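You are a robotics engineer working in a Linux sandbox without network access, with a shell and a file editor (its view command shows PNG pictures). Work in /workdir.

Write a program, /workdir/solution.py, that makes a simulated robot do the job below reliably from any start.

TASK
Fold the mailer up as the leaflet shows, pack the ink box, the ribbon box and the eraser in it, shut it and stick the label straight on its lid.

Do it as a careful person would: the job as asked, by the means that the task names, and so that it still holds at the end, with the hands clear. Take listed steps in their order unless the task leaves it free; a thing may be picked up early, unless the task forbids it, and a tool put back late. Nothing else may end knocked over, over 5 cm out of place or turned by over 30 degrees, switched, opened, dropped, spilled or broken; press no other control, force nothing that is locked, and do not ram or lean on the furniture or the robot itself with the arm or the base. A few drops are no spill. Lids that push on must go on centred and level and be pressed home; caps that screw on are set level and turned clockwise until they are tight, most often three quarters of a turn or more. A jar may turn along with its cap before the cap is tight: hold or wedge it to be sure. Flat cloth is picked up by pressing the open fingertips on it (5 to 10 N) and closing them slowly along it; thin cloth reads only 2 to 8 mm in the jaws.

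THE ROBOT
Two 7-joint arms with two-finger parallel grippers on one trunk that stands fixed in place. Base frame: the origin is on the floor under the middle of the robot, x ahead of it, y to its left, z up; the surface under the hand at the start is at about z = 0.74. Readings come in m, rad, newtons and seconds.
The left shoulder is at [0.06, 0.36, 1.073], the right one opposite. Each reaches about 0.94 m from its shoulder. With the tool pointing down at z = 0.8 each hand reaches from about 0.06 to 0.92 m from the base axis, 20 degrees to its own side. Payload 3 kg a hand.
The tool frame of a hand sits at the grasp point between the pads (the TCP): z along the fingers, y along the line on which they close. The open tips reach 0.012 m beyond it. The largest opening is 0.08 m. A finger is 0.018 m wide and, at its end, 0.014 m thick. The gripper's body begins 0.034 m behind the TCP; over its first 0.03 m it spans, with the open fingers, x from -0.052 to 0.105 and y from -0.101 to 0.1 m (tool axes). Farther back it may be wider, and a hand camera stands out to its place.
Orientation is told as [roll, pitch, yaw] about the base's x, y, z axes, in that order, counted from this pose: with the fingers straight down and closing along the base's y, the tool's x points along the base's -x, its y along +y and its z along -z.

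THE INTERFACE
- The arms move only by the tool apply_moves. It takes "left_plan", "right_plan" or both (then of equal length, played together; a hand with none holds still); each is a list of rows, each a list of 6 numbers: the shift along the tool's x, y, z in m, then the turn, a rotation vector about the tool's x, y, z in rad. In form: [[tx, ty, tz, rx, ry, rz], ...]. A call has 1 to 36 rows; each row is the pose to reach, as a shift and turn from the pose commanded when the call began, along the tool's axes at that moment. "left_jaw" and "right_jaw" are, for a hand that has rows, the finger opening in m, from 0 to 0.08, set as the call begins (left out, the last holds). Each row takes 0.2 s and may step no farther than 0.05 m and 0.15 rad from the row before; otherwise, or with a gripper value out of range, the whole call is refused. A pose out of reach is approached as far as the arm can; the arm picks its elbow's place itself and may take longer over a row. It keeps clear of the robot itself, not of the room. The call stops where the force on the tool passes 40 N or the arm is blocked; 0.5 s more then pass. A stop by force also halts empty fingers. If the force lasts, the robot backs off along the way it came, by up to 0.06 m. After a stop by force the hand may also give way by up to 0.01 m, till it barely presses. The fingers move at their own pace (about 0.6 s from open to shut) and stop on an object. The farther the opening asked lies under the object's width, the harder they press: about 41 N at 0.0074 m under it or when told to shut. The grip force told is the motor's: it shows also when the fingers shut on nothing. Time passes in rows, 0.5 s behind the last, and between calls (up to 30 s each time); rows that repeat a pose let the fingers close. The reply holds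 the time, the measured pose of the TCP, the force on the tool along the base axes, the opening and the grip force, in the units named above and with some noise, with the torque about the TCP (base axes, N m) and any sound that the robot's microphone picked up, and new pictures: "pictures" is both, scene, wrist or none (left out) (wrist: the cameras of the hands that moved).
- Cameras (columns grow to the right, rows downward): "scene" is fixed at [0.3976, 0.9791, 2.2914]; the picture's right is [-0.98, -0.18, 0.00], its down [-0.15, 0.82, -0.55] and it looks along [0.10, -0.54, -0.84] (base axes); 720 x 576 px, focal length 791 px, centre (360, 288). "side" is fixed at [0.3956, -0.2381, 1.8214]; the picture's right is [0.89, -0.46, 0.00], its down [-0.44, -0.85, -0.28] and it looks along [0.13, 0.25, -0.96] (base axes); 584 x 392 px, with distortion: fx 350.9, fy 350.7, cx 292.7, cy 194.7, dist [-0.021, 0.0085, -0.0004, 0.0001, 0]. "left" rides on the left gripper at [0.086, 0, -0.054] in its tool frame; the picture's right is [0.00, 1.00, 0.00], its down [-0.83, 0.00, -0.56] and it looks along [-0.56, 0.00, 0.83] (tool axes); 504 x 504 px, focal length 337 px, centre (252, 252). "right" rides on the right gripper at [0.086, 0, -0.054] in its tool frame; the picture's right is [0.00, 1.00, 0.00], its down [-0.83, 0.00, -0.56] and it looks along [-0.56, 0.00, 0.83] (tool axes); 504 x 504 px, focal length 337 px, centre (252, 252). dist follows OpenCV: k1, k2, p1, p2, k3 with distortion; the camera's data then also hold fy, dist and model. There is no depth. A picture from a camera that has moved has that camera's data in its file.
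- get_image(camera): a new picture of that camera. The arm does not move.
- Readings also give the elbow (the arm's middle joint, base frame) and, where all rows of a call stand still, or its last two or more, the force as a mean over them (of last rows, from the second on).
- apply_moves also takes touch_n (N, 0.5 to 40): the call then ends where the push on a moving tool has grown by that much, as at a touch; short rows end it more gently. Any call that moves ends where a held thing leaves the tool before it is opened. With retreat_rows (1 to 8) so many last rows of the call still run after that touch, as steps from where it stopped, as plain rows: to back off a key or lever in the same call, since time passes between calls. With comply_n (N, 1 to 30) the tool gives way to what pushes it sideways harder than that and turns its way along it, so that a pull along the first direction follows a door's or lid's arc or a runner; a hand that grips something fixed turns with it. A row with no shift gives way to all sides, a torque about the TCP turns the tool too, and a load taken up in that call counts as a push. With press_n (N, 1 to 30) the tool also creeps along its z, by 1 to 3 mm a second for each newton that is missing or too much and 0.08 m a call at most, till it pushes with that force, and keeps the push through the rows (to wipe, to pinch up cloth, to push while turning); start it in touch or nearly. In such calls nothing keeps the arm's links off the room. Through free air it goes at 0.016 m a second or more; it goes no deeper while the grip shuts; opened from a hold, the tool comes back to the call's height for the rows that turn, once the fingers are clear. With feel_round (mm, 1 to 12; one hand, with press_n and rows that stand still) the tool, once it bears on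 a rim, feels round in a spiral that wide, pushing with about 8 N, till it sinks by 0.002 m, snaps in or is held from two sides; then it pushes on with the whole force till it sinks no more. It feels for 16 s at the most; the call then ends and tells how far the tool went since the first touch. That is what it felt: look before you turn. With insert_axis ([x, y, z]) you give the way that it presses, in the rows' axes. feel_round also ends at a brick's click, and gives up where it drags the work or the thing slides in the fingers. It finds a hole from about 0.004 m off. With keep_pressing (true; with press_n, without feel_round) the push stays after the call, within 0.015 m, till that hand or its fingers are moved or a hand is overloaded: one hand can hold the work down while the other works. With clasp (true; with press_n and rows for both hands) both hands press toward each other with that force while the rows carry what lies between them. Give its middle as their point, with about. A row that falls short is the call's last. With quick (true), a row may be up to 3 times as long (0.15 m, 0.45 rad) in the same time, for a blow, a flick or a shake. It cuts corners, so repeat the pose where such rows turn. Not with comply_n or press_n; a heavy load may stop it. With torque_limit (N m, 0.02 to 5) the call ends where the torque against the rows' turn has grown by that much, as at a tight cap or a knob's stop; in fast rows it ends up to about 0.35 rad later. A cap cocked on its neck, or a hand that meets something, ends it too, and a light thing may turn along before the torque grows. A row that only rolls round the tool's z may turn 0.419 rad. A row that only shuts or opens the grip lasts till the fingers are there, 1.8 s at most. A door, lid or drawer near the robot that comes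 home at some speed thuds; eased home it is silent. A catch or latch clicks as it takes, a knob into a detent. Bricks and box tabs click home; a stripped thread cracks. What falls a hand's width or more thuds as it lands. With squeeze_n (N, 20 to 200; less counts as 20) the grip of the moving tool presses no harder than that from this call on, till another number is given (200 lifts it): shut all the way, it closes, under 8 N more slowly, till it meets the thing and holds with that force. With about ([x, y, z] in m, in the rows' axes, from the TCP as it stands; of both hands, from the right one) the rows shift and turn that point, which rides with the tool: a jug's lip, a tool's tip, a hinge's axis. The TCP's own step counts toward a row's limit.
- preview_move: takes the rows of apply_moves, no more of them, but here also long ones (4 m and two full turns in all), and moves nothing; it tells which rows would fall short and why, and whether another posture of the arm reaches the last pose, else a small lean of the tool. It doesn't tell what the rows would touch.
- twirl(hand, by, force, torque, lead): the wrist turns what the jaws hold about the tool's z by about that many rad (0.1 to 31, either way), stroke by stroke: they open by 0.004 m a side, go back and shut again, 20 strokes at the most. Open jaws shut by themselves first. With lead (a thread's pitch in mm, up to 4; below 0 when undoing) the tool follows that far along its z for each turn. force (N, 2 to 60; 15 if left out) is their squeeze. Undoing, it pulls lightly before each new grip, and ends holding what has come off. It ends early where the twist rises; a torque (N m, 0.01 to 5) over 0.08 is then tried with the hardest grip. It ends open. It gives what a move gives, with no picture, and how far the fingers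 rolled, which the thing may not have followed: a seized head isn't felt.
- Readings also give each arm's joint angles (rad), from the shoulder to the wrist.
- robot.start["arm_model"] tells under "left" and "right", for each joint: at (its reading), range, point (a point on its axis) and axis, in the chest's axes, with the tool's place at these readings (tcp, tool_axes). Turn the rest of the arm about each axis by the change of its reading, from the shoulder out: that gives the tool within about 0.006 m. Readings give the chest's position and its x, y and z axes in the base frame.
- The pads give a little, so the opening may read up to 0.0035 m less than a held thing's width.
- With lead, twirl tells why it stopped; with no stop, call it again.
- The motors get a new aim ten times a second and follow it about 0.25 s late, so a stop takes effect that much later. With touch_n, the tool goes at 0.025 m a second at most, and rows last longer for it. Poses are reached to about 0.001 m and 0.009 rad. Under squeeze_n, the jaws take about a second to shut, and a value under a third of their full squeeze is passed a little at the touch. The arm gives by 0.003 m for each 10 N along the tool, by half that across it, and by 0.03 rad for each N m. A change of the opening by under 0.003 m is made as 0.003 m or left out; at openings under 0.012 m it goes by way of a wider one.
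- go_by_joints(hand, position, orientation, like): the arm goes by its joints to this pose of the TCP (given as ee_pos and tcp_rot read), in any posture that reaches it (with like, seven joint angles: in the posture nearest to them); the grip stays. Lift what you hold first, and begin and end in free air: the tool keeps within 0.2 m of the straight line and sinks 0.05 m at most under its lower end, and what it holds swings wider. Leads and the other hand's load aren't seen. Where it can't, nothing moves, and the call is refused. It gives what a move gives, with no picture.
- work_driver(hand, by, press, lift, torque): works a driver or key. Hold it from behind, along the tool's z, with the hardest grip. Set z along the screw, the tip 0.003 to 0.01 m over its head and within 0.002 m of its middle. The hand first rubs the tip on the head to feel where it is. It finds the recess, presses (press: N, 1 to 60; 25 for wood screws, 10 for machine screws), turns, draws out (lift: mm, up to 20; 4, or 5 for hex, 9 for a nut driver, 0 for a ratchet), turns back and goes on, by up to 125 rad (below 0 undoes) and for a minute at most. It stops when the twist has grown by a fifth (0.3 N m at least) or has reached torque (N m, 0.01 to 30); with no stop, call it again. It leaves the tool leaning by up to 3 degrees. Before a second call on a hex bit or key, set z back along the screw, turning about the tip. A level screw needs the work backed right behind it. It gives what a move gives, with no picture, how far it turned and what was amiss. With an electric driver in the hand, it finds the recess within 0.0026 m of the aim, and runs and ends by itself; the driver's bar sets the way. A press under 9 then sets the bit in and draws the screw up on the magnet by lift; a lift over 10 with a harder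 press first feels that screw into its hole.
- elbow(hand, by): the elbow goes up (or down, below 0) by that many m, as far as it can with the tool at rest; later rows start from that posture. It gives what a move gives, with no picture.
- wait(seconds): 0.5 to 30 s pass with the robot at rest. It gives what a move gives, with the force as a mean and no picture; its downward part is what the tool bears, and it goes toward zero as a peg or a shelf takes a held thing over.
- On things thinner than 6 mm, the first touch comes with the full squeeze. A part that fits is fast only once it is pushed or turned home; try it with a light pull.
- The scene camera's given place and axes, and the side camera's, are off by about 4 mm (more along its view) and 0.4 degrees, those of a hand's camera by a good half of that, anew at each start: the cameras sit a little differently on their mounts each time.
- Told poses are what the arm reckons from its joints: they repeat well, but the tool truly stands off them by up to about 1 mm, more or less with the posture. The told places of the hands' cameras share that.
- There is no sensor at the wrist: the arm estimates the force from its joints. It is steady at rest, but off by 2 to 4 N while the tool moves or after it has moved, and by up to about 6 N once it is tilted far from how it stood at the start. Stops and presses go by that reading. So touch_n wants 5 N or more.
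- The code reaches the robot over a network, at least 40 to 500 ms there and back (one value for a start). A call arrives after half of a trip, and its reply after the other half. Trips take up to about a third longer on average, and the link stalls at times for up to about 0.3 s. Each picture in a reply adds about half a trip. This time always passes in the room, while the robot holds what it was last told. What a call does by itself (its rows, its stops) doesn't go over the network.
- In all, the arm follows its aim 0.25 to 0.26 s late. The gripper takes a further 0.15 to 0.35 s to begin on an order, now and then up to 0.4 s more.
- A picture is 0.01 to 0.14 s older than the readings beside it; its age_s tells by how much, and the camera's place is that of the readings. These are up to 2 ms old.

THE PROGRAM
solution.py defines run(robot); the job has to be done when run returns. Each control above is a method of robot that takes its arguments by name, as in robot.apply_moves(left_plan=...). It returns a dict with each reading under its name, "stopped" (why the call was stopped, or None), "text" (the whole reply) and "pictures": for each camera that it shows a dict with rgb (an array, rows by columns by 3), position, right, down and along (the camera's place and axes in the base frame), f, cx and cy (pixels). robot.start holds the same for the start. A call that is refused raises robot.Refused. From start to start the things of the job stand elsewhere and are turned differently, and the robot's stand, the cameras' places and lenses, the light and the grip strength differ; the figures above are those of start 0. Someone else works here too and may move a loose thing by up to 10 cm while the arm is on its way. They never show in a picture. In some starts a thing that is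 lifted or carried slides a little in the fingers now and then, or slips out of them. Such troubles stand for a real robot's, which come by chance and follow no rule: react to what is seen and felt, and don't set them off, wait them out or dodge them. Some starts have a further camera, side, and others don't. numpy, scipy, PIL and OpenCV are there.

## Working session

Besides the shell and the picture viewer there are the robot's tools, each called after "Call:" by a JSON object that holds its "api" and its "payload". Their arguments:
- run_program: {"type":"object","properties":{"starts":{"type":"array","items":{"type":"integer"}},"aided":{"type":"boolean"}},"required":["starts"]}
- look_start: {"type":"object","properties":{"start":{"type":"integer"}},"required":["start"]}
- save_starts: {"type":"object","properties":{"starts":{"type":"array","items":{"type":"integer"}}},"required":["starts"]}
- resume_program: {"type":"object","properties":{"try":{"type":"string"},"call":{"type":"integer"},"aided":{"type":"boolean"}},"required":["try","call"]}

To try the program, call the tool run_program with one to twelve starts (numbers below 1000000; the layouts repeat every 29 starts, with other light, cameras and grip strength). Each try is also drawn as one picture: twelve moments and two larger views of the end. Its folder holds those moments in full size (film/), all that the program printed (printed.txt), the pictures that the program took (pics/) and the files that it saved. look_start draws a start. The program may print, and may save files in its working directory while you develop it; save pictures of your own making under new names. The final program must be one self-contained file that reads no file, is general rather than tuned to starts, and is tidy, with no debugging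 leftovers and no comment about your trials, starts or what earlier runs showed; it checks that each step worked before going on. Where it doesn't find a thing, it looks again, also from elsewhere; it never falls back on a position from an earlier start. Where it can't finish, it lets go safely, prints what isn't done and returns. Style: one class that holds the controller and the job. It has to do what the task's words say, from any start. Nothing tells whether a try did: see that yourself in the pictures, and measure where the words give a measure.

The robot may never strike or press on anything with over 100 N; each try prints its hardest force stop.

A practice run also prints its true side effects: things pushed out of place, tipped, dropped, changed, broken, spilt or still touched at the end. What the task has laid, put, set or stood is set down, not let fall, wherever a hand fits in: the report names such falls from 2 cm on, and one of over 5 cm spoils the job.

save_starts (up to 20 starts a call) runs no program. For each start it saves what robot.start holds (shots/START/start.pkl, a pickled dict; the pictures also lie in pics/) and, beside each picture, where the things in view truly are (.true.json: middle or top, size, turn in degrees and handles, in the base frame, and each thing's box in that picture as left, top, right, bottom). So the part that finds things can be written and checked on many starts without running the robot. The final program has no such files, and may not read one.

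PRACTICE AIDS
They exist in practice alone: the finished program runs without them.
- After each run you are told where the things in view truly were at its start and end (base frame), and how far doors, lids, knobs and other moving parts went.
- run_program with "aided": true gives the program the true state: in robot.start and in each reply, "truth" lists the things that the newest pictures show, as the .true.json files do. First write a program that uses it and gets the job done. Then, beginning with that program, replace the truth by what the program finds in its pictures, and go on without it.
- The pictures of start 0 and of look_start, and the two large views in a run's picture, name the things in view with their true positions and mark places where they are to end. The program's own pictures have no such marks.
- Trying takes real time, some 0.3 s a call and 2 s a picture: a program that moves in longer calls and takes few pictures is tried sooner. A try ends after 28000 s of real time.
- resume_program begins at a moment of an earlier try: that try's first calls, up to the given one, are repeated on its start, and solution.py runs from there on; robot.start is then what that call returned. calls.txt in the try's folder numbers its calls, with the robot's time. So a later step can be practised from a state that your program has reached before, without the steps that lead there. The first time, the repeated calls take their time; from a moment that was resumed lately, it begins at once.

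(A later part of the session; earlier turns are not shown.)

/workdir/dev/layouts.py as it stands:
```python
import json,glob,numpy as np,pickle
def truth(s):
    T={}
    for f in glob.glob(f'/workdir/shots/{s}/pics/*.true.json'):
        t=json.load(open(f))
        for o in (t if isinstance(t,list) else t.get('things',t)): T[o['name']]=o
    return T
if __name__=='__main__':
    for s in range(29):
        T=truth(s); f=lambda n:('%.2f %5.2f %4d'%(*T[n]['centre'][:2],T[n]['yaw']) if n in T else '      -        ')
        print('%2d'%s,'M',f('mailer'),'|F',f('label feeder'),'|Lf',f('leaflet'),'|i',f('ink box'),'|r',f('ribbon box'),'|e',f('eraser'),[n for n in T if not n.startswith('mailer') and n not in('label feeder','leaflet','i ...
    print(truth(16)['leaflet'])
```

```bash
cd /workdir; sed -n 1,150p src/e_fold.py; cat src/f_label.py
```

```text
    # ---------------------------------------------------------------- working on the mailer
    # The steps are written for the right hand as the main one; they are mirrored when the left hand leads.

    def lead(self, name):
        self.main, self.other = name, PARTNER[name]

    def placed(self, local):
        """The world pose for one given in the mailer's frame."""
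        sign = SIGN[self.main]
        return self.base @ np.diag([sign, 1, 1, 1]) @ local @ np.diag([1, sign, 1, 1])

    def local(self, target):
        sign = SIGN[self.main]
        return np.diag([sign, 1, 1, 1]) @ np.linalg.inv(self.base) @ target @ np.diag([1, sign, 1, 1])

    def tip(self, name):
        return self.local(self.measured(name))[:3, 3]

    def force(self, name):
        force = self.reading.get(name + '_mean force', self.reading[name + '_wrist_force'])
        return self.base[:3, :3].T @ force * (SIGN[self.main], 1, 1)

    def go(self, name, *path, **options):
        """Moves one hand through poses in the mailer's frame."""
        return self.move({name: [self.placed(target) for target in path]}, **options)

    def approach(self, name, target, height=110, jaw=None):
        self.travel(name, self.placed(target), height, jaw)

    def nudge(self, name, shift, **options):
        return self.go(name, pose(shift) @ self.local(self.aim[name]), **options)

    def lift(self, name, height):
        """Eases off what the hand presses on and goes up."""
        above = raised(self.measured(name), height)
        try:
            self.move({name: [raised(self.measured(name), 3)]}, step=4, rest=0)
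        except RuntimeError as trouble:
            print('lifting on after:', trouble)
        self.settle({name: above})

    def feel(self, name, direction, force, first, stiffness, limit):
        """Creeps in a direction until the hand pushes with `force`. Returns the force that the hand then feels."""
        before, gone, step = self.force(name), 0, first
        while gone <= limit:
            self.nudge(name, step * np.array(direction), step=1.5, rest=3)
            gone += step
            felt = self.force(name) - before
            push = -felt @ direction
            if push > 0.8 * force:
                return felt
            step = (force - push) / stiffness if push > 2 else np.clip(force / stiffness, 2, 4)
        raise RuntimeError('nothing was felt where the card should be')

    def hold_down(self, name, force):
        """Presses the card below the fingertips onto the table and stays."""
        x, y, z = self.feel(name, (0, 0, -1), force, first=8, stiffness=2, limit=25)
        self.nudge(name, (x / 5, y / 5, (z - force) / 2 - np.hypot(x, y) / 4), step=3, rest=2)

    def hold_flap(self, name, lean=3):
        """Holds the blank down by the flat side flap on the hand's own side."""
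        sign = 1 if name == self.main else -1
        self.approach(name, pose([178 * sign, 0, 10], hand(90 - 90 * sign, lean)), jaw=70)
        self.hold_down(name, 21)

    def bite(self, name, at, direction, reach, force):
        """Sets the back of a finger, posed by at(distance from the hinge, height), against the edge of a flat panel.
        Returns the height just over the table and the distance that keeps up the push."""
        self.go(name, *[at(reach - 14, height) for height in (16, 10, 7, 5.5, 4.6, 3.9, 3.2, 2.6, 2, 1.4)], rest=2)
        floor = self.tip(name)[2] - CARD + 0.9
        self.go(name, at(reach - 10, 7), at(reach + 7, 7), at(reach + 7, floor + 2), at(reach + 6, floor + 0.8),
                at(reach + 4, floor + 0.3), step=6, rest=2)
        floor += np.clip(floor + 0.3 - self.tip(name)[2], -0.8, 0.8)
        self.go(name, at(reach + 3, floor), rest=2)
        self.feel(name, direction, force, first=3, stiffness=3, limit=12)
        return floor, reach - (self.local(self.aim[name]) - at(reach, floor))[:3, 3] @ direction

    def watch(self):
        """Views of the mailer from both sides."""
        for name in sorted(HANDS, key=lambda name: -SIGN[name] * (self.aim[name] - self.base)[1, 3]):
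            self.travel(name, self.base @ self.viewpoint((40 * SIGN[name], 40, 30), hand(90 - 90 * SIGN[name]), 340),
                        height=190, jaw=80)
        return self.look()

    def inspect(self, expected, loose=(), rivals=None):
        """Looks at the mailer and measures its place and its `expected` and `loose` hinges. The expected hinges may
        also be folded less, down to flat, or else stand as in one of the `rivals`. Returns the worst shortfall."""
        hinges = [*loose, *expected]
        rivals = rivals or [{hinge: guess} for hinge, angle in expected.items() for guess in np.linspace(0, angle, 8)]
        for attempt in range(3):
            self.angle.update(expected)
            views = self.watch()
            if attempt:
                self.base = climb(lambda place: self.overlap(views, place, {}), self.base, (20, 8, 3))
            self.fit(views, hinges, windows=(16, 16, 10, 10))
            for rival in rivals:
                doubt = 0.3 * sum(abs(angle - expected[hinge]) for hinge, angle in rival.items())
                if self.overlap(views, self.base, rival) - doubt > self.overlap(views, self.base, {}):
                    self.angle.update(rival)
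            agreement = self.fit(views, hinges, windows=(10, 10, 6, 6, 4, 4, 4))
            self.mark('inspect %.2f ' % agreement + ' '.join('%s=%.0f' % (ab(h), self.angle[h]) for h in hinges) + ' |')
            if agreement > 0.6 - 0.1 * attempt:
                return max([angle - self.angle[hinge] for hinge, angle in expected.items()], default=0)
        raise RuntimeError('the mailer does not look as it should')

    def calibrate(self):
        """Finds how the cameras sit on the hands, from views of the flat blank from several sides."""
        views = []
        for name in HANDS:
            self.lead(name)
            self.withdraw(self.other)
            for target, turn in (((0, 40, 0), hand(-165)), ((250, 40, 0), hand(-90, -20))):
                self.approach(name, self.viewpoint(target, turn, 330), jaw=80)
                views += self.look([name])
        views += self.watch()
        return self.fit(views, calibrate=True, windows=(12, 12, 8, 8, 6, 6, 4, 4, 4, 4)) > 0.5

    def fold_front(self):
        """Lifts the front wall by its edge and creases it well beyond upright."""
        self.lead('right')

        def edge(distance, height):
            return pose([55, -51.5 - distance, height], hand(0), (0, -16, 0))

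        def face(distance, height, lean=0):
            return pose([55, -51.5 - distance, height], hand(-90, lean), (-9, 0, 0))

        self.approach('right', pose([150, -140, 90], hand(0)), jaw=4)
        self.approach('left', pose([-20, 60, 100], hand(90, 25)), jaw=80)
        self.go('left', pose([-20, 21, 13], hand(90, 25)))
        self.hold_down('left', 21)
        floor = 0.8
        if self.angle['front'] < 9:
            self.go('right', edge(63, 30))
            floor, radius = self.bite('right', edge, (0, 1, 0), 56, 8)
            self.go('right', *[edge(*polar(radius, angle) + (0, floor)) for angle in range(4, 37, 4)], rest=0)
            self.go('right', *[edge(distance, floor + radius * sin(36)) for distance in (56, 70)], step=4)
        self.go('right', face(75, 30), face(62, floor + 2))
        self.go('right', *[face(54 * cos(angle), floor + max(2, 54 * sin(angle) - 9), np.interp(angle, [25, 65], [0, 15]))
                           for angle in range(10, 66, 5)], step=6)
        arc = [face(*polar(np.interp(angle, [70, 100, 140], [46, 38, 28]), angle, 1.5) + (0, 1.5), 20)
               for angle in range(72, 140, 6)]
        self.go('right', *arc, step=10, rest=2)
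        self.go('right', *arc[::-2], face(60, 90, 10))
        self.lift('left', 100)

    def raise_back(self):
        """Lifts the lid by the tuck flap's edge until lid and back wall stay off the table."""
        self.lead('right')

    # ---------------------------------------------------------------- the label
    # Its frame has the origin in its middle and y along its length, toward the feeder's roll.

    def label_contrast(self, views, place, depth):
        """How much brighter the label's rim is than its surroundings, were it in this place."""
        sides = [(normal, along * np.array([normal[1], normal[0], 0])) for normal in np.r_[np.eye(3)[:2], -np.eye(3)[:2]]
                 for along in np.linspace(-0.9, 0.9, 16)]
        lines = apply(place, [[(normal + along) * (30, 40, 0) + offset * depth * normal for offset in (-1, -0.5, 0.5, 1)]
                              for normal, along in sides])
        steps = []
        for view in views:
            pixels = self.project(view, lines)
            light = self.sample(view['light'], pixels) / view['level']
            steps.append(light @ (0.5, 0.5, -0.5, -0.5) * self.sample(view['clear'], pixels).all(1))
        return np.mean(steps)

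    def fit_label(self, views, place):
        """The label's frame near `place` and in its plane, or None if there is no label."""
        for depth in (12, 6, 3, 1.5):
            place = climb(lambda guess: self.label_contrast(views, guess, depth), place, (depth / 3, depth / 8))
        self.mark('label contrast %.2f' % self.label_contrast(views, place, 3))
        return place if self.label_contrast(views, place, 3) > 0.3 else None

    def spot_label(self, views):
        """Where something looks most like the white label between the dark cheeks of a feeder that faces the robot."""
        pixels = [self.project(view, GRID + (0, 0, FEEDER)) for view in views]
        seen = sum(self.sample(view['clear'], at) for view, at in zip(views, pixels))
        shade = sum(self.sample(np.clip(2 * np.log(view['light'] / view['level']), -1, 1) * view['clear'], at)
                    for view, at in zip(views, pixels))
        shade = (shade / np.maximum(seen, 1)).astype(np.float32)
        best, found, middle = -np.inf, None, 22
        for yaw in range(-160, -19, 7):
            template = np.zeros((2 * middle + 1,) * 2)
            for weight, across, along in ((1, (-26, 26), (-36, 36)), (0.4, (-28, 28), (54, 76)), (-0.4, (-30, 30), (-56, -47)),
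                                          (-0.5, (36, 43), (-5, 45)), (-0.5, (-43, -36), (-5, 45))):
                part = np.zeros_like(template)
                self.paint(part, self.cells(apply(flat(*GRID[middle, middle, :2], yaw), corners(across, along, [0]))))
                template += weight * part / part.sum()
            score = cv2.filter2D(shade, -1, template, borderType=cv2.BORDER_CONSTANT)
            if score.max() > best:
                best, found = score.max(), raised(flat(*GRID.reshape(-1, 3)[score.argmax(), :2], yaw), FEEDER)
        self.mark('label spot %.2f' % best)
        return found

    def find_label(self):
        """Finds the label on its feeder from close by; looks over the table again if it isn't there."""
        for shift in (None, 0, -90, 90):
            if shift is not None:
                self.label = self.spot_label(self.overview(shift))
            self.withdraw('left')
            self.travel('right', self.viewpoint(self.label[:3, 3], hand(180, -20), 250), height=200, jaw=80)
            found = self.fit_label(self.look(['right']), self.label)
            if found is not None:
                self.label = found
                return
        raise RuntimeError('the label was not found')

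    def peel_path(self, azimuth, lean, slant):
        """Poses down to the label's free end, under it, up to where the jaws shut on it, and away with it."""
        turn, rise = rot('x', slant) @ hand(azimuth, lean), 4 * abs(sin(lean)) - FEEDER
        path = [self.label @ pose([0, y, z + rise], turn) for y, z in
                ((-20, 125), (-38, 85), (-38, 60), (-27, 60), (-24, 64), (-23, 69), (-27, 76), (-34, 95), (-34, 150), (-15, 200))]
        return [pose(AIR, path[0][:3, :3]), *path]

    def holding(self, y, z, extra=0):
        """The right hand's pose that has the pinched end of the label at this place over the lid."""
        slant = 40 - 10 * abs(self.grip[0, 2]) + extra
        return pose([20, y, z], rot('x', slant - 90), (0, self.grip[1, 3], 0)) @ self.grip

    def choose_grip(self):
        """The first way to hold the label in which the arm can both peel it and lay it, if possible with some reserve."""
        for extra in (4, 0):
            for azimuth, lean in self.label_grips:
                self.travel('right', pose(AIR, hand(azimuth - 90)), height=230, jaw=24)
                self.grip = pose([0, -29 - 3 * abs(sin(lean)), 0], rot('x', 90) @ hand(azimuth, lean))
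                paths = [self.peel_path(azimuth, lean, 28 + extra),
                         [self.base @ self.holding(y, z, extra) for y, z in ((-20, 175), (-28, 70), (-70, 110), (-70, 200))]]
                if not any('short by' in self.robot.preview_move(right_plan=self.rows('right', path))['text'] for path in paths):
                    self.label_grips.sort(key=lambda other: other == (azimuth, lean))
                    self.mark('grip %d %d %d' % (azimuth, lean, extra))
                    return azimuth, lean
        raise RuntimeError('the label is out of reach')

    def peel_label(self):
        """Slips the slanted jaws over the label's free end, pinches it and peels it off upward."""
        self.find_label()
        path = self.peel_path(*self.choose_grip(), 28)
        self.move({'right': path[:2]}, turn=5)
        self.settle({'right': path[2]})
        self.move({'right': path[3:7]}, step=5, rest=2)
        self.move({'right': [path[6]]}, jaw=0, rest=5)
        self.mark('pinched')
        self.move({'right': path[7:10]}, step=6, rest=0)
        self.move({'right': path[10:]}, step=15)
        self.mark('peeled')

    def label_held(self):
        """Brings the right hand over the lid, where the left camera sees whether and how it holds the label."""
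        if self.jaw.get('right') != 0:
            return False
        self.lead('right')
        self.straighten('right', pose(AIR, hand(self.label_grips[-1][0] - 90)))
        self.go('right', self.holding(-20, 175), turn=5)
        self.settle({'right': self.placed(self.holding(-10, 140))})
        self.approach('left', self.viewpoint((20, 10, 115), hand(90, 10), 250), height=230, jaw=80)
        held = self.fit_label(self.look(['left']), self.aim['right'] @ np.linalg.inv(self.grip))
        if held is not None:
            self.grip = np.linalg.inv(held) @ self.aim['right']
            self.mark('held %s %.1f' % (self.grip[:2, 3].round(1), heading(self.grip)))
        return held is not None

    def lay_label(self):
        """Sets the label's far edge on the lid, lays the rest down and lets go while the left hand holds it on."""
        def tips(angle, slack):
            return self.holding(*polar(40 - self.grip[1, 3] - slack, 180 - angle) + (40, 59.5))

        low = 11 + 3 * abs(self.grip[0, 2])
        self.go('left', pose([20, 75, 130], hand(90, 35)), jaw=20)
        self.go('right', raised(tips(52, 0), 8), tips(52, 0), tips(44, 0.3), tips(36, 0.7), tips(26, 1.2), tips(17, 1.8), tips(low, 2.3),
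                step=4, rest=2)
        self.mark('laid')
        self.go('left', pose([20, 50, 85], hand(90, 35)), pose([20, 27, 70], hand(90, 35)), step=15, rest=2)
        self.hold_down('left', 9)
        self.nudge('right', (0, 0, 2), jaw=6, rest=4)
        self.go('right', *[pose([0, *shift]) @ self.local(self.aim['right']) for shift in ((-6, 5), (-14, 9), (-24, 13), (-42, 35))], step=6)
        self.mark('released')
        self.lift('left', 60)
        self.withdraw('right')

    def rub_label(self):
        """Dabs the label on from the lid's hinge toward its front, which also presses the lid home."""
        self.lead('left')

        def finger(y, z):
            return pose([-20, y, z], hand(-90))

        self.approach('left', finger(12, 68), jaw=0)
        self.hold_down('left', 10)
        depth = self.local(self.aim['left'])[2, 3]
        self.go('left', finger(12, 70), step=4)
        for y in range(28, -34, -12):
            pressed = finger(y, depth + (y - 12) / 18)
            self.go('left', finger(y, 70), *[raised(pressed, rise) for rise in (11, 8, 7, 6, 5, 4, 3, 1.5, 0)], rest=2)
            self.go('left', finger(y, 60), finger(y, 64), finger(y, 70))

    def labelled(self):
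        """Whether the lid is shut and the label lies straight on it."""
        if self.inspect({'lid': 90}) > 8:
            return False
        self.withdraw('right')
        self.travel('left', self.base @ self.viewpoint((20, 0, 60), hand(180, -20), 250), jaw=80)
        found = self.fit_label(self.look(['left']), self.base @ pose([20, 0, 59.5]))
        if found is None:
            return False
        found = np.linalg.inv(self.base) @ found
        self.mark('label at %s %.1f' % (found[:2, 3].round(1), heading(found)))
        return abs(heading(found)) < 5 and (abs(found[:2, 3]) < (50, 10)).all()
```

```bash
cd /workdir; cat dev/stub.py dev/ik.py dev/pl.py dev/t2.py; ls runs | tail -20
```

```text
# ======================= dev stub
import os, pickle, time, sys, traceback
SH={'mailer front wall':'front','mailer back wall':'back','mailer lid':'lid','mailer tuck flap':'tuck'}
for s_ in HANDS:
    for a_,b_ in(('front ear','front ear'),('back ear','back ear'),('outer wall','outer'),('wall top','ridge'),('inner wall','inner'),('lid wing','wing')): SH[f'mailer {s_} {a_}']=f'{s_} {b_}'
def ab(n): return n if ' ' not in n else n[0].upper()+''.join(w[0] for w in n.split()[1:])
class Spy:
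    def __init__(s,r):
        s.r=r; s.start=r.start; s.Refused=r.Refused; s.n=0; s.T={}; s.now={}; s.job=None; s.f=open('log.txt','w'); s.up(r.start)
    def up(s,r):
        if 'truth' in r:
            s.now={t['name']:t for t in r['truth']}; s.moved=''
            for n in('mailer','label feeder',*ITEMS):
                if n in s.now and n in s.T:
                    d=1e3*(np.array(s.now[n]['centre'])-s.T[n]['centre'])
                    if np.linalg.norm(d)>(3 if n=='label feeder' else 14): s.moved+=f" MOVED {n} {d.round()} {wrap(s.now[n]['yaw']-s.T[n]['yaw']):.0f}"
            s.T.update(s.now)
    def line(s,r,names=HANDS):
        j=s.job; o=''
        if 'left_ee_pos' not in r: return o
        B=np.eye(4) if j.base is None else np.linalg.inv(j.base)
        for h in names:
            R=Rotation.from_euler('xyz',r[h+'_tcp_rot']).as_matrix()@hand(180); p=apply(B,1e3*np.array(r[h+'_ee_pos'])+R[:,2]*TIP); F=B[:3,:3]@r.get(h+'_mean force',r[h+'_wrist_force'])
            o+=f" {h[0].upper()}({p[0]:.1f},{p[1]:.1f},{p[2]:.1f}) F({F[0]:.0f},{F[1]:.0f},{F[2]:.0f}) o{r[h+'_opening']*1e3:.1f}{'g%.0f'%r[h+'_grasp_force'] if s.both else ''} q{r[h+'_joint angles'][2]:.1f},{r[h+'_joint angles'][4]:.1f},{r[h+'_joint angles'][5]:.1f}"
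        m=s.now.get('mailer')
        if m and j.base is not None:
            p=apply(B,1e3*np.array(m['centre'])); o+=f" M({p[0]:.0f},{p[1]:.0f},{p[2]:.0f} y{wrap(m['yaw']-heading(j.base)):.0f} t{m['tilt']})"
        t=s.now.get('label')
        if t and s.lab and j.label is not None:
            F=np.linalg.inv(j.label) if np.linalg.norm(1e3*np.array(t['centre'])-j.label[:3,3])<100 else B; p=apply(F,1e3*np.array(t['centre'])); o+=f" LAB({p[0]:.0f},{p[1]:.0f},{p[2]:.0f} y{wrap(t['yaw']+heading(F)):.0f} t{t['tilt']})"
        o+=' '+' '.join(f"{ab(SH[n])}={t['now']:.0f}" for n,t in sorted(s.now.items(),key=lambda x:SH.get(x[0],'')) if n in SH and abs(t['now'])>.7)
        o+=getattr(s,'moved','')
        if r.get('stopped'): o+=' STOP '+r['stopped'][:110]
        for l in r['text'].split('\n'):
            if any(w in l for w in('heard','short','leant','out of reach')): o+=' | '+l[:160]
        return o
    check=told=lab=both=False
    def margin(s,a):
        hs=[h for h in HANDS if h+'_plan' in a]; j=s.job
        if len(hs)!=1: return ''
        h=hs[0]; rows=np.array(a[h+'_plan']); A=j.aim[h]; d=apply(j.aim[PARTNER[h]],(0,0,-100))-apply(A,rows[-1,:3]*1000+(0,0,-100)); d[2]=0
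        if np.linalg.norm(d)>420 or abs(rows[:,:3]).max()<.008: return ''
        d=A[:3,:3].T@d/np.linalg.norm(d); o=''
        for m in(24,12):
            t=s.r.preview_move(**{h+'_plan':(rows+[*d*m/1000,0,0,0]).tolist()})['text']; s.n+=1
            if 'short by' not in t: break
            o=f' MARGIN<{m} '+re.search(r'row \d+: [^;]*',t).group(0)[:50]+f'/{len(rows)}'
        return o
    def __getattr__(s,k):
        fn=getattr(s.r,k)
        def call(**a):
            mg=s.margin(a) if k=='apply_moves' and s.check else ''
            r=fn(**a); s.n+=1; s.up(r); names=[h for h in HANDS if h+'_plan' in a or a.get('hand')==h]
            if k=='go_by_joints' and not s.told: s.told=True; s.f.write(r['text'][:300].replace('\n',' / ')+' ... '+r['text'][-200:].replace('\n',' / ')+'\n')
            fr=[f.name for f in traceback.extract_stack() if f.filename==__file__ or f.filename.endswith('solution.py')]
            fr=[f for f in fr if f not in('run','call','move','go','wrapped','<module>','ensure','<lambda>','work')]
            if s.both: names=HANDS
            s.f.write(f"[{s.n}] {r.get('clock',0):.0f}s {'.'.join(fr[-2:])}{s.line(r,names)}{mg}\n"); s.f.flush(); return r
        return call
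def dev(robot,stages,resume=None,check=False):
    spy=Spy(robot); spy.check=check; j=MailerJob(spy); spy.job=j
    if resume:
        import glob
        S=pickle.load(open(glob.glob('/workdir/runs/%s/state_%d.pkl'%resume)[0],'rb')); j.__dict__.update({k:v for k,v in S.items() if v is not None}); spy.n=resume[1]
    mf=open('marks.txt','w')
    sv=j.overview
    def overview(*a):
        V=sv(*a); pickle.dump(([{k:v for k,v in w.items() if k in('hand','told','f','cx','cy')} for w in V],spy.T),open('views_%d.pkl'%spy.n,'wb')); return V
    dv=j.develop
    def develop(name,pic):
        pickle.dump((name,pic,{k:v for k,v in j.reading.items() if k!='pictures'},{k:v for k,v in j.__dict__.items() if k in('base','angle','mount','grey','brown','items')},spy.now),open('look_%03d_%s.pkl'%(spy.n,name),'wb')); return dv(name,pic)
    j.develop=develop
    def mark(tag):
        pickle.dump({k:v for k,v in j.__dict__.items() if k not in('robot','reading') and not callable(v)},open('state_%d.pkl'%spy.n,'wb'))
        print(f'[{spy.n}] {j.reading["clock"]:.0f}s',tag,spy.line(j.reading,()),flush=True,file=mf)
    fl=j.find_label
    def find_label(): spy.lab=True; fl()
    j.find_label=find_label
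    en=j.ensure
    def ensure(*a,**k): en(*a,**k); mark('ok')
    j.ensure=ensure
    j.mark=mark; j.spy=lambda: spy
    for st in stages:
        try: (st(j) if callable(st) else eval('j.'+st))
        except RuntimeError as e: print('FAILED',st,e); mark('fail'); break
        mark(st if isinstance(st,str) else st.__name__)
import sys,pickle,numpy as np
sys.path.insert(0,'/workdir/dev')
exec(open('/workdir/src/a_head.py').read().split('class MailerJob')[0])
from layouts import truth
S=pickle.load(open('/workdir/shots/16/start.pkl','rb'))
def model(h):
    m=S['arm_model'][h]; return np.array(m['point'])*1e3+[0,0,1073],np.array(m['axis']),np.array(m['at']),np.array(m['range']),np.array(m['tcp'])*1e3+[0,0,1073],np.array(m['tool_axes'])
def fkj(M,q):
    P,A,at,rg,tcp,ax=M; R=np.eye(3); t=np.zeros(3); ps=[];as_=[]
    for p0,a0,z,a in zip(P,A,at,q):
        p=R@p0+t; u=R@a0; ps.append(p); as_.append(u); Q=spin(u*(a-z)); R=Q@R; t=Q@(t-p)+p
    Rt=R@ax.T; pt=R@tcp+t+TIP*Rt[:,2]; ps=np.array(ps); as_=np.array(as_)
    return pose(pt,Rt),np.r_[np.cross(as_,pt-ps).T/300,as_.T],ps
def ik(M,T,q,iters=60,pref=None,gain=0.3):
    rg=M[3]; q=np.array(q,float)
    for i in range(iters):
        F,J,ps=fkj(M,q); e=np.r_[(T-F)[:3,3]/300,Rotation.from_matrix(T[:3,:3]@F[:3,:3].T).as_rotvec()]
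        Ji=J.T@np.linalg.inv(J@J.T+1e-4*np.eye(6))
        g=np.exp(-(q-rg[:,0])/0.25)-np.exp(-(rg[:,1]-q)/0.25); g[2]-=0.05*q[2]
        if pref is not None: g=pref-q
        d=Ji@e+(gain*(np.eye(7)-Ji@J)@g if i<iters-6 else 0); d*=min(1,0.4/abs(d).max()); q=np.clip(q+d,rg[:,0],rg[:,1])
    return q,np.linalg.norm(e),min((q-rg[:,0]).min(),(rg[:,1]-q).min()),ps
def lab(s):
    T=truth(s); t=T.get('label feeder'); l=T.get('label')
    if t is None: return None
    R=rot('z',t['yaw']); return pose(np.array(l['centre'])*1e3 if l else [*(np.array(t['centre'])*1e3+R@[0,-30,0])[:2],799],R)
if __name__=='__main__':
    M=model('right'); print(M[3].round(2).tolist()); print(fkj(M,M[2])[0].round(2))
    for s in range(29):
        L=lab(s)
        if L is None: print(s,'?'); continue
        o='%2d (%d,%d) %4d'%(s,L[0,3],L[1,3],heading(L))
        for az,slant in((0,45),(180,45),(0,30),(180,30)):
            T=L@pose([0,-50,0],rot('x',slant)@hand(az))
            o+=' ||'
            for q5 in(-2.3,2.3):
                best=(-1,None)
                for q7 in(-2.5,-.8,1):
                    for q3 in(-.6,.6):
                        q,e,m,ps=ik(M,T,[-q3,.2,q3,2,q5,.4,q7],40)
                        if e<.003 and m>best[0] and q[4]*q5>0: best=(m,q)
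                o+=' %.2f[%4.1f %4.1f %4.1f]'%(best[0],best[1][2],best[1][4],best[1][6]) if best[1] is not None else ' '*20
        print(o)
import sys,pickle,glob,numpy as np
src=''.join(open(f).read() for f in sorted(glob.glob('/workdir/src/*.py'))); exec(src)
def job(run,n=None):
    f=sorted(glob.glob('/workdir/runs/%s/state_%s.pkl'%(run,n or '*')),key=lambda x:int(x.split('_')[-1][:-4]))[-1]
    j=MailerJob.__new__(MailerJob); j.__dict__.update(pickle.load(open(f,'rb'))); j.mark=lambda *a:None; return j
from pl import *
import glob,re
from PIL import Image,ImageDraw
W=Image.new('RGB',(1740,1140)); k=0
for s in range(29):
    rs=[r for r in sorted(glob.glob('/workdir/runs/*_start%d'%s)) if int(r.split('/')[-1][:3]) in(99,104,108,111)]
    if not rs: print(s,'none'); continue
    r=rs[-1].split('/')[-1]
    for f in sorted(glob.glob(f'/workdir/runs/{r}/state_*.pkl'),key=lambda x:int(x.split('_')[-1][:-4])):
        j=job(r,f.split('_')[-1][:-4])
        if j.room is not None: break
    p=j.work_place()
    zone = np.array(WORK_ZONE + [(-x, y) for x, y in WORK_ZONE[::-1]]); z=np.linspace(zone, np.roll(zone, 1, 0), 12).reshape(-1, 2)
    print(s,p,'edge',j.edge,'clear',j.lookup(j.room,j.spread(z,p)).min().round())
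    im=np.dstack([(j.room>0)*200,(j.footing>0)*200,200-150*j.footprint([flat(*p)])]).astype(np.uint8).copy()
    cv2.polylines(im,[j.cells(j.spread(zone,p)).astype(np.int32)],True,(255,0,0))
    i=Image.fromarray(im[::-1,::-1]); ImageDraw.Draw(i).text((3,3),str(s),fill=(255,255,0)); W.paste(i,(290*(k%6),190*(k//6))); k+=1
W.crop((0,0,1740,950)).save('/workdir/tmp/a.png')
108_start22
108_start4
108_start5
108_start6
108_start7
108_start9
109_start5
110_start5
111_start14
111_start16
111_start17
111_start18
111_start19
111_start2
111_start20
111_start21
111_start23
111_start24
111_start26
111_start27
```

```bash
cd /workdir/dev; cat > t3.py <<'E'
from layouts import truth
import numpy as np
for s in range(29):
    T=truth(s); o='%2d'%s
    for n in('ink box','ribbon box','eraser'):
        if n not in T: o+=' | ?'; continue
        c=np.array(T[n]['centre'])*1e3; r=sorted([np.hypot(c[0]-60,c[1]-y) for y in(360,-360)])
        o+=' | (%4d,%4d) %4d r%3d/%3d%s'%(c[0],c[1],T[n]['yaw'],r[0],r[1],'*' if r[0]<305 else ' ')
    print(o)
E
python3 t3.py; cd ..; head -c 1500 runs/111_start24/calls.txt; ls runs/111_start24 | head -50
```

```text
 0 | ( 532, 395)  -47 r473/890  | ( 711, 155) -104 r682/830  | ( 529,-412)  136 r471/903 
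 1 | ( 596, 282)  -81 r541/836  | ( 394, 290)  144 r341/730  | ( 387,-313)  104 r330/748 
 2 | ( 423, 411)  -11 r366/852  | ( 545, 335)   27 r485/847  | ( 308,-220) -180 r284/630*
 3 | ( 466, 297) -122 r410/772  | ( 593, 362)  146 r533/897  | ( 466,-362) -115 r406/828 
 4 | ( 361, 313)  -81 r304/737* | ( 539, 192)  159 r507/730  | ( 341,-247)  -28 r302/668*
 5 | ( 600, 305)  147 r542/856  | ( 447, 388)  -24 r388/842  | ( 380,-286)   -8 r328/720 
 6 | ( 675, 277)  176 r620/885  | ( 636, 173) -150 r605/784  | ( 390,-411) -149 r333/838 
 7 | ( 329, 321)   30 r271/732* | ( 566, 289) -138 r510/822  | ( 325,-270)  105 r279/683*
 8 | ( 366, 261) -153 r321/692  | ( 604, 253)   99 r554/819  | ( 397,-195)  -88 r375/649 
 9 | ( 370, 336)  -69 r310/761  | ( 674, 222)  102 r629/846  | ( 395,-314) -136 r338/752 
10 | ( 402, 272)  -20 r353/718  | ( 539, 277)  -94 r486/797  | ( 421,-369)   63 r361/813 
11 | ( 431, 269)  -32 r381/730  | ( 548, 263) -162 r497/791  | ( 477,-301) -165 r421/781 
12 | ( 443, 409)  161 r386/859  | ( 489, 311) -142 r431/796  | ( 404,-229)  -19 r368/682 
13 | ( 408, 339) -128 r348/780  | ( 634, 240)  126 r586/830  | ( 560,-211)   24 r521/758 
14 | ( 525, 386)   -8 r465/879  | ( 374, 342)   57 r314/769  | ( 431,-217)   18 r397/685 
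15 | ( 465, 262)  158 r416/742  | ( 469,  87) -119 r491/605  | ( 552,-285)   77 r497/811 
16 | ( 584, 256) -146 r534/808  | ( 611, 391)   67 r551/931  | ( 570,-343)  -16 r510/868 
17 | ( 388, 250)   12 r345/692  | ( 536, 371)  109 r476/872  | ( 383,-298)   40 r328/733 
18 | ( 520, 305)  -77 r463/808  | ( 592, 185)  103 r560/761  | ( 362,-421)  -57 r308/837 
19 | ( 475, 297)  147 r419/777  | ( 425, 112)  -18 r441/596  | ( 514,-454) -138 r463/932 
20 | ( 432, 384) -138 r372/831  | ( 682, 363)  106 r622/953  | ( 420,-148)  -71 r417/622 
21 | ( 431, 293) -175 r377/751  | ( 598, 248)  -90 r549/811  | ( 610,-281)   -3 r555/844 
22 | ( 330, 280)   89 r281/694* | ( 523, 218)  -14 r484/740  | ( 287,-267) -151 r245/666*
23 | ( 526, 379)   -5 r466/873  | ( 393, 361)  154 r333/794  | ( 435,-188)   58 r412/664 
24 | ( 369, 189)   75 r353/629  | ( 520, 143)  113 r508/681  | ( 239,-312)   71 r185/695*
25 | ( 445, 159)  -66 r434/646  | ( 535, 203)   79 r500/736  | ( 400,-314)  125 r343/754 
26 | ( 450, 395)   92 r391/849  | ( 617, 310) -163 r559/871  | ( 339,-237)  115 r304/658*
27 | ( 429, 342)   23 r369/793  | ( 596, 353)  -35 r536/892  | ( 301,-212)   48 r282/620*
28 | ( 401, 281)  -74 r350/726  | ( 541, 272)   31 r488/794  | ( 403,-277)  147 r352/723 
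1 2.1 s apply_moves
2 3.6 s go_by_joints
3 4.7 s apply_moves
4 6.5 s apply_moves
5 7.7 s apply_moves
6 8.5 s apply_moves
7 10.4 s apply_moves
8 11.6 s apply_moves
9 14.2 s apply_moves
10 16.1 s apply_moves
11 16.9 s apply_moves
12 21.2 s apply_moves
13 22.4 s go_by_joints
14 23.6 s apply_moves
15 27.0 s apply_moves
16 28.2 s apply_moves
17 29.0 s apply_moves
18 30.9 s apply_moves
19 32.7 s apply_moves
20 34.9 s apply_moves
21 38.4 s apply_moves
22 39.8 s apply_moves
23 41.6 s apply_moves
24 43.2 s apply_moves
25 44.4 s apply_moves
26 46.4 s apply_moves
27 47.6 s apply_moves
28 48.3 s apply_moves
29 50.3 s apply_moves
30 52.3 s apply_moves
31 54.5 s apply_moves
32 57.3 s apply_moves
33 58.7 s apply_moves
34 60.5 s apply_moves
35 62.1 s apply_moves
36 64.9 s apply_moves
37 66.1 s apply_moves
38 67.9 s apply_moves
39 69.0 s apply_moves
40 69.8 s apply_moves
41 71.8 s apply_moves
42 73.0 s apply_moves
43 74.8 s apply_moves
44 76.1 s go_by_joints
45 77.2 s apply_moves
46 78.0 s apply_moves
47 82.8 s apply_moves
48 84.5 s go_by_joints
49 86.2 s apply_moves
50 90.4 s apply_moves
51 91.2 s go_by_joints
52 92.6 s apply_moves
53 93.4 s apply_moves
54 96.2 s apply_moves
55 98.2 s apply_moves
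56 99.7 s apply_moves
57 101.5 s apply_moves
58 103.3 s apply_moves
59 106.5 s apply_moves
60 107.7 s apply_moves
61 111.6 s apply_moves
62 113.7 s go_by_joints
63 114.9 s apply_moves
64 115.7 s apply_moves
65 117.7 s apply_moves
66 118.8 s apply_moves
67 120.7 s apply_moves
68 121.9 s apply_moves
6calls.txt
film
film.png
log.txt
look_006_left.pkl
look_006_right.pkl
look_011_left.pkl
look_011_right.pkl
look_017_left.pkl
look_028_left.pkl
look_040_left.pkl
look_040_right.pkl
look_046_left.pkl
look_046_right.pkl
look_053_left.pkl
look_053_right.pkl
look_064_left.pkl
look_064_right.pkl
look_069_left.pkl
look_069_right.pkl
look_076_left.pkl
look_076_right.pkl
look_088_left.pkl
look_088_right.pkl
look_094_left.pkl
look_094_right.pkl
look_100_left.pkl
look_104_left.pkl
look_110_right.pkl
look_114_right.pkl
look_120_left.pkl
look_120_right.pkl
look_151_left.pkl
look_151_right.pkl
look_192_left.pkl
look_192_right.pkl
look_216_left.pkl
look_216_right.pkl
look_238_left.pkl
look_238_right.pkl
look_261_left.pkl
look_261_right.pkl
look_320_left.pkl
look_320_right.pkl
look_375_left.pkl
look_375_right.pkl
look_381_left.pkl
look_394_left.pkl
look_399_left.pkl
look_407_left.pkl
```

```bash
cd /workdir; cat runs/111_start24/marks.txt | cut -c1-150; cat runs/111_start24/printed.txt | head -30; echo; cat runs/111_start2/printed.txt | head -20; cat runs/111_start2/marks.txt | cut -c1-150
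```

```text
[11] 17s label spot 2.13  M(-0,-2,1 y-0 t0) 
[46] 78s label spot 2.12  M(-0,-2,1 y-0 t0) 
[69] 123s label spot 2.12  M(0,-1,2 y0 t0) 
[94] 172s label spot 2.12  M(-1,-1,2 y0 t0) 
[151] 293s inspect 0.97 front=65 |  M(-0,-0,2 y-0 t0) 
[151] 293s ok  M(-0,-0,2 y-0 t0) 
[192] 387s inspect 0.93 front=65 lid=18 tuck=0 back=53 |  M(-0,0,1 y0 t0) lid=17 tuck=2
[192] 387s ok  M(-0,0,1 y0 t0) lid=17 tuck=2
[216] 434s inspect 0.93 back=53 lid=18 tuck=1 Lfe=-15 Rfe=-15 front=87 |  M(0,-0,1 y-0 t0) Lfe=-14 lid=17 Rfe=-14 tuck=1
[216] 434s ok  M(0,-0,1 y-0 t0) Lfe=-14 lid=17 Rfe=-14 tuck=1
[238] 485s inspect 0.93 front=80 back=63 lid=14 tuck=1 Lfe=73 Lbe=75 |  M(-0,0,2 y-0 t0) Lbe=78 Lfe=75 lid=15 Rfe=-14 tuck=1
[238] 485s ok  M(-0,0,2 y-0 t0) Lbe=78 Lfe=75 lid=15 Rfe=-14 tuck=1
[261] 535s inspect 0.95 front=81 back=63 lid=14 tuck=2 Rfe=74 Rbe=76 |  M(-1,0,1 y-0 t0) Lbe=78 Lfe=75 lid=15 Rbe=76 Rfe=75 tuck=1
[261] 535s ok  M(-1,0,1 y-0 t0) Lbe=78 Lfe=75 lid=15 Rbe=76 Rfe=75 tuck=1
[306] 639s click  M(-19,-3,2 y1 t0) back=85 front=88 Lbe=78 lid=11 Rbe=90 Rfe=90 Ri=100 Ro=90 Rr=81 | heard: click
[320] 667s inspect 0.81 lid=-30 tuck=-1 Ro=91 Rr=88 Ri=92 |  M(-1,-1,1 y-0 t0) Lbe=78 Lfe=75 lid=-28 Rbe=89 Ri=90 Ro=90 Rr=89 tuck=-2
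[320] 667s ok  M(-1,-1,1 y-0 t0) Lbe=78 Lfe=75 lid=-28 Rbe=89 Ri=90 Ro=90 Rr=89 tuck=-2
[361] 761s click  M(-0,0,1 y-0 t0) front=90 Lbe=90 Lfe=90 Li=98 Lo=90 Lr=82 Rfe=89 Ri=91 Ro=90 Rr=89 | heard: click
[375] 790s inspect 0.87 lid=-27 tuck=-2 Lo=91 Lr=88 Li=92 |  M(0,-2,1 y-0 t0) Lbe=89 Lo=90 Lr=89 lid=-27 Rbe=89 Ro=90 Rr=88 tuck=-1
[375] 790s ok  M(0,-2,1 y-0 t0) Lbe=89 Lo=90 Lr=89 lid=-27 Rbe=89 Ro=90 Rr=88 tuck=-1
[394] 828s ink box at [-39.   4.] 92  M(-1,0,1 y-0 t0) back=89 front=90 Li=90 Lr=89 lid=-27 Ri=91 Rr=88 tuck=-1
[417] 865s ribbon box at [-159.  176.] -157  M(-1,0,1 y-0 t0) back=89 Lbe=89 Lr=89 lid=-27 Rr=88 tuck=-1
[441] 914s ribbon box at [43.  2.] -90  M(-1,0,1 y-0 t0) back=89 front=90 Li=90 Lr=89 lid=-27 Ri=91 Rr=88 tuck=-1
[465] 952s eraser at [ 357. -140.] 162  M(1,0,1 y-0 t0) back=89 Lbe=89 Lr=89 lid=-27 Rr=88 tuck=-1
[488] 993s eraser at [ 357. -140.] 161  M(1,-0,1 y-0 t0) back=89 Lbe=89 Lr=89 lid=-27 Rr=88 tuck=-1
[512] 1034s eraser at [ 357. -140.] 161  M(2,-0,1 y-0 t0) back=89 Lbe=89 Lr=89 lid=-27 Rr=88 tuck=-1
[535] 1076s eraser at [ 357. -139.] 161  M(1,-0,1 y-0 t0) Lr=89 lid=-27 Rr=88 tuck=-1
[558] 1114s eraser at [ 357. -140.] 161  M(1,-0,1 y-0 t0) back=89 Lbe=89 Lr=89 lid=-27 Rr=88 tuck=-1
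[558] 1114s work()  M(1,-0,1 y-0 t0) back=89 Lbe=89 Lr=89 lid=-27 Rr=88 tuck=-1
trouble: a pose is out of reach
trouble: the ribbon box was not caught
trouble: a pose is out of reach
trouble: a pose is out of reach
trouble: a pose is out of reach
trouble: a pose is out of reach
trouble: a pose is out of reach
trouble: the eraser could not be packed
not done: pack items, shut lid, stick label

trouble: a pose is out of reach
trouble: a pose is out of reach
trouble: a pose is out of reach
trouble: a pose is out of reach
trouble: the step did not work
not done: turn ears in, roll sides, pack items, shut lid, stick label
[10] 14s label spot 2.04  M(1,-3,1 y-0 t0) 
[36] 64s label spot 2.03  M(1,-3,1 y-0 t0) 
[62] 122s label spot 2.04  M(2,-0,2 y-0 t0) 
[86] 175s label spot 2.04  M(2,-1,2 y0 t0) 
[109] 226s label spot 2.04  M(-1,-0,1 y-0 t0) 
[166] 349s inspect 0.96 front=66 |  M(1,1,2 y-0 t0) 
[166] 349s ok  M(1,1,2 y-0 t0) 
[209] 452s inspect 0.94 front=66 lid=15 tuck=1 back=55 |  M(0,0,2 y1 t0) Lbe=-1 lid=14 Rbe=-1 tuck=2
[209] 452s ok  M(0,0,2 y1 t0) Lbe=-1 lid=14 Rbe=-1 tuck=2
[234] 504s inspect 0.93 back=56 lid=15 tuck=1 Lfe=-14 Rfe=-15 front=88 |  M(1,0,2 y0 t0) Lbe=-1 Lfe=-14 lid=14 Rbe=-1 Rfe=-14 tuck=1
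[234] 504s ok  M(1,0,2 y0 t0) Lbe=-1 Lfe=-14 lid=14 Rbe=-1 Rfe=-14 tuck=1
[256] 557s inspect 0.03 front=29 back=50 lid=46 tuck=-108 Lfe=21 Lbe=62 |  M(-7,-66,1 y26 t0) back=62 Lbe=79 lid=13 Rbe=-1 Rfe=-14 tuck=1
[259] 561s inspect 0.65 front=81 back=60 lid=26 tuck=-51 Lfe=66 Lbe=82 |  M(0,-0,1 y-0 t0) back=62 Lbe=79 lid=13 Rbe=-1 Rfe=-14 tuck=1
[259] 561s ok  M(0,-0,1 y-0 t0) back=62 Lbe=79 lid=13 Rbe=-1 Rfe=-14 tuck=1
[272] 581s inspect 0.89 front=81 back=62 lid=13 tuck=-0 Rfe=-14 Rbe=-2 |  M(1,-0,1 y0 t0) Lbe=79 Lfe=76 lid=13 Rbe=-1 Rfe=-14 tuck=1
[285] 600s inspect 0.90 front=81 back=59 lid=14 tuck=0 Rfe=-13 Rbe=-1 |  M(1,-0,1 y1 t0) Lbe=79 Lfe=76 Lw=-1 lid=13 Rbe=-1 Rfe=-14 tuck=1
[298] 621s inspect 0.91 front=81 back=60 lid=14 tuck=1 Rfe=-14 Rbe=-2 |  M(2,-0,1 y0 t0) Lbe=79 Lfe=76 Lw=-1 lid=13 Rbe=-1 Rfe=-14 tuck=1
[311] 641s inspect 0.91 front=81 back=59 lid=14 tuck=1 Rfe=-14 Rbe=-2 |  M(2,0,1 y0 t0) Lbe=79 Lfe=76 Lw=-1 lid=13 Rbe=-1 Rfe=-14 tuck=1
[311] 641s work()  M(2,0,1 y0 t0) Lbe=79 Lfe=76 Lw=-1 lid=13 Rbe=-1 Rfe=-14 tuck=1
```

```bash
cd /workdir; for r in runs/099* runs/104* runs/108* runs/111*; do grep -h "MOVED" $r/log.txt | grep -v 'slide_blank\|park\|carry\|pack\b\|drag\|overview\|watch\|look' | sed -E 's/^(\[[0-9]+\] [0-9]+s [^ ]+).*(MOVED.*)/\1 \2/' | cut -c1-110 | sed "s|^|$(basename $r) |"; done | grep -v 'fold_side\|roll_\|flip\|latch' | head -70
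```

```text
099_start0 [349] 742s pick.settle MOVED ribbon box [-50. -64.   0.] -8
099_start2 [495] 1099s shut_lid.fold_lid_flaps MOVED eraser [61.  9. -7.] 10
099_start2 [503] 1115s fold_lid_flaps.pinch_wing MOVED eraser [-12.  -9.   0.] 5
099_start2 [507] 1121s fold_lid_flaps.pinch_wing MOVED ribbon box [-21.  -5.   0.] -14
099_start2 [509] 1125s shut_lid.fold_lid_flaps MOVED eraser [-20.   1.   2.] -8
099_start2 [533] 1178s straighten.swing MOVED eraser [-8. 35.  0.] 1
099_start4 [88] 173s pick.settle MOVED ink box [-53. -46.   0.] -1
104_start12 [17] 31s pick.settle MOVED ribbon box [58. 12.  0.] -9
104_start3 [31] 63s pick.settle MOVED ribbon box [-28. -63.   0.] 7
104_start4 [17] 31s pick.settle MOVED ink box [ 78. -52.   0.] 13
104_start4 [465] 1013s recover.let_go MOVED ink box [ -4.  81. -52.] 2
104_start8 [29] 56s pick.settle MOVED ribbon box [83. 27.  0.] 2
104_start8 [231] 492s recover.let_go MOVED mailer [36. -3.  1.] -7
104_start8 [505] 1084s fold_lid_flaps.pinch_wing MOVED ribbon box [-13.   8.   0.] -5
108_start11 [411] 894s pick.settle MOVED eraser [ 62. -69.   0.] 9
108_start11 [483] 1038s fold_lid_flaps.pinch_wing MOVED ribbon box [-13.   7.   0.] -6
108_start13 [28] 47s pick.settle MOVED ribbon box [-22.  91.   0.] -5
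108_start2 [43] 80s pick.settle MOVED ribbon box [ 46. -39.   0.] -8
108_start4 [478] 1023s fold_lid_flaps.pinch_wing MOVED ribbon box [-14.   6.  -1.] -5
108_start6 [369] 757s pick.settle MOVED ribbon box [ 22. -82.   0.] 3
108_start9 [383] 809s pick.settle MOVED eraser [35. 69.  0.] -1
108_start9 [454] 948s fold_lid_flaps.pinch_wing MOVED ribbon box [-13.   7.   0.] -5
111_start17 [424] 1005s fold_lid_flaps.pinch_wing MOVED ribbon box [-14.   6.   0.] -6
111_start18 [375] 767s pick.settle MOVED ribbon box [-12. -51.   0.] -5
111_start2 [252] 552s travel.straighten MOVED mailer [-73.   3.  -1.] 29
111_start2 [275] 586s approach.travel MOVED mailer [-10. -31.   4.] 5
111_start21 [467] 1003s fold_lid_flaps.pinch_wing MOVED ribbon box [-14.   7.   0.] -6
111_start21 [468] 1005s fold_lid_flaps.pinch_wing MOVED ribbon box [14. -6.  0.] 5
111_start24 [400] 840s pick.settle MOVED ribbon box [-53. -18.   0.] 0
111_start26 [131] 269s pick.settle MOVED ink box [-61.  24.   0.] -9
111_start27 [442] 918s fold_lid_flaps.pinch_wing MOVED ribbon box [13. -6.  0.] 6
```

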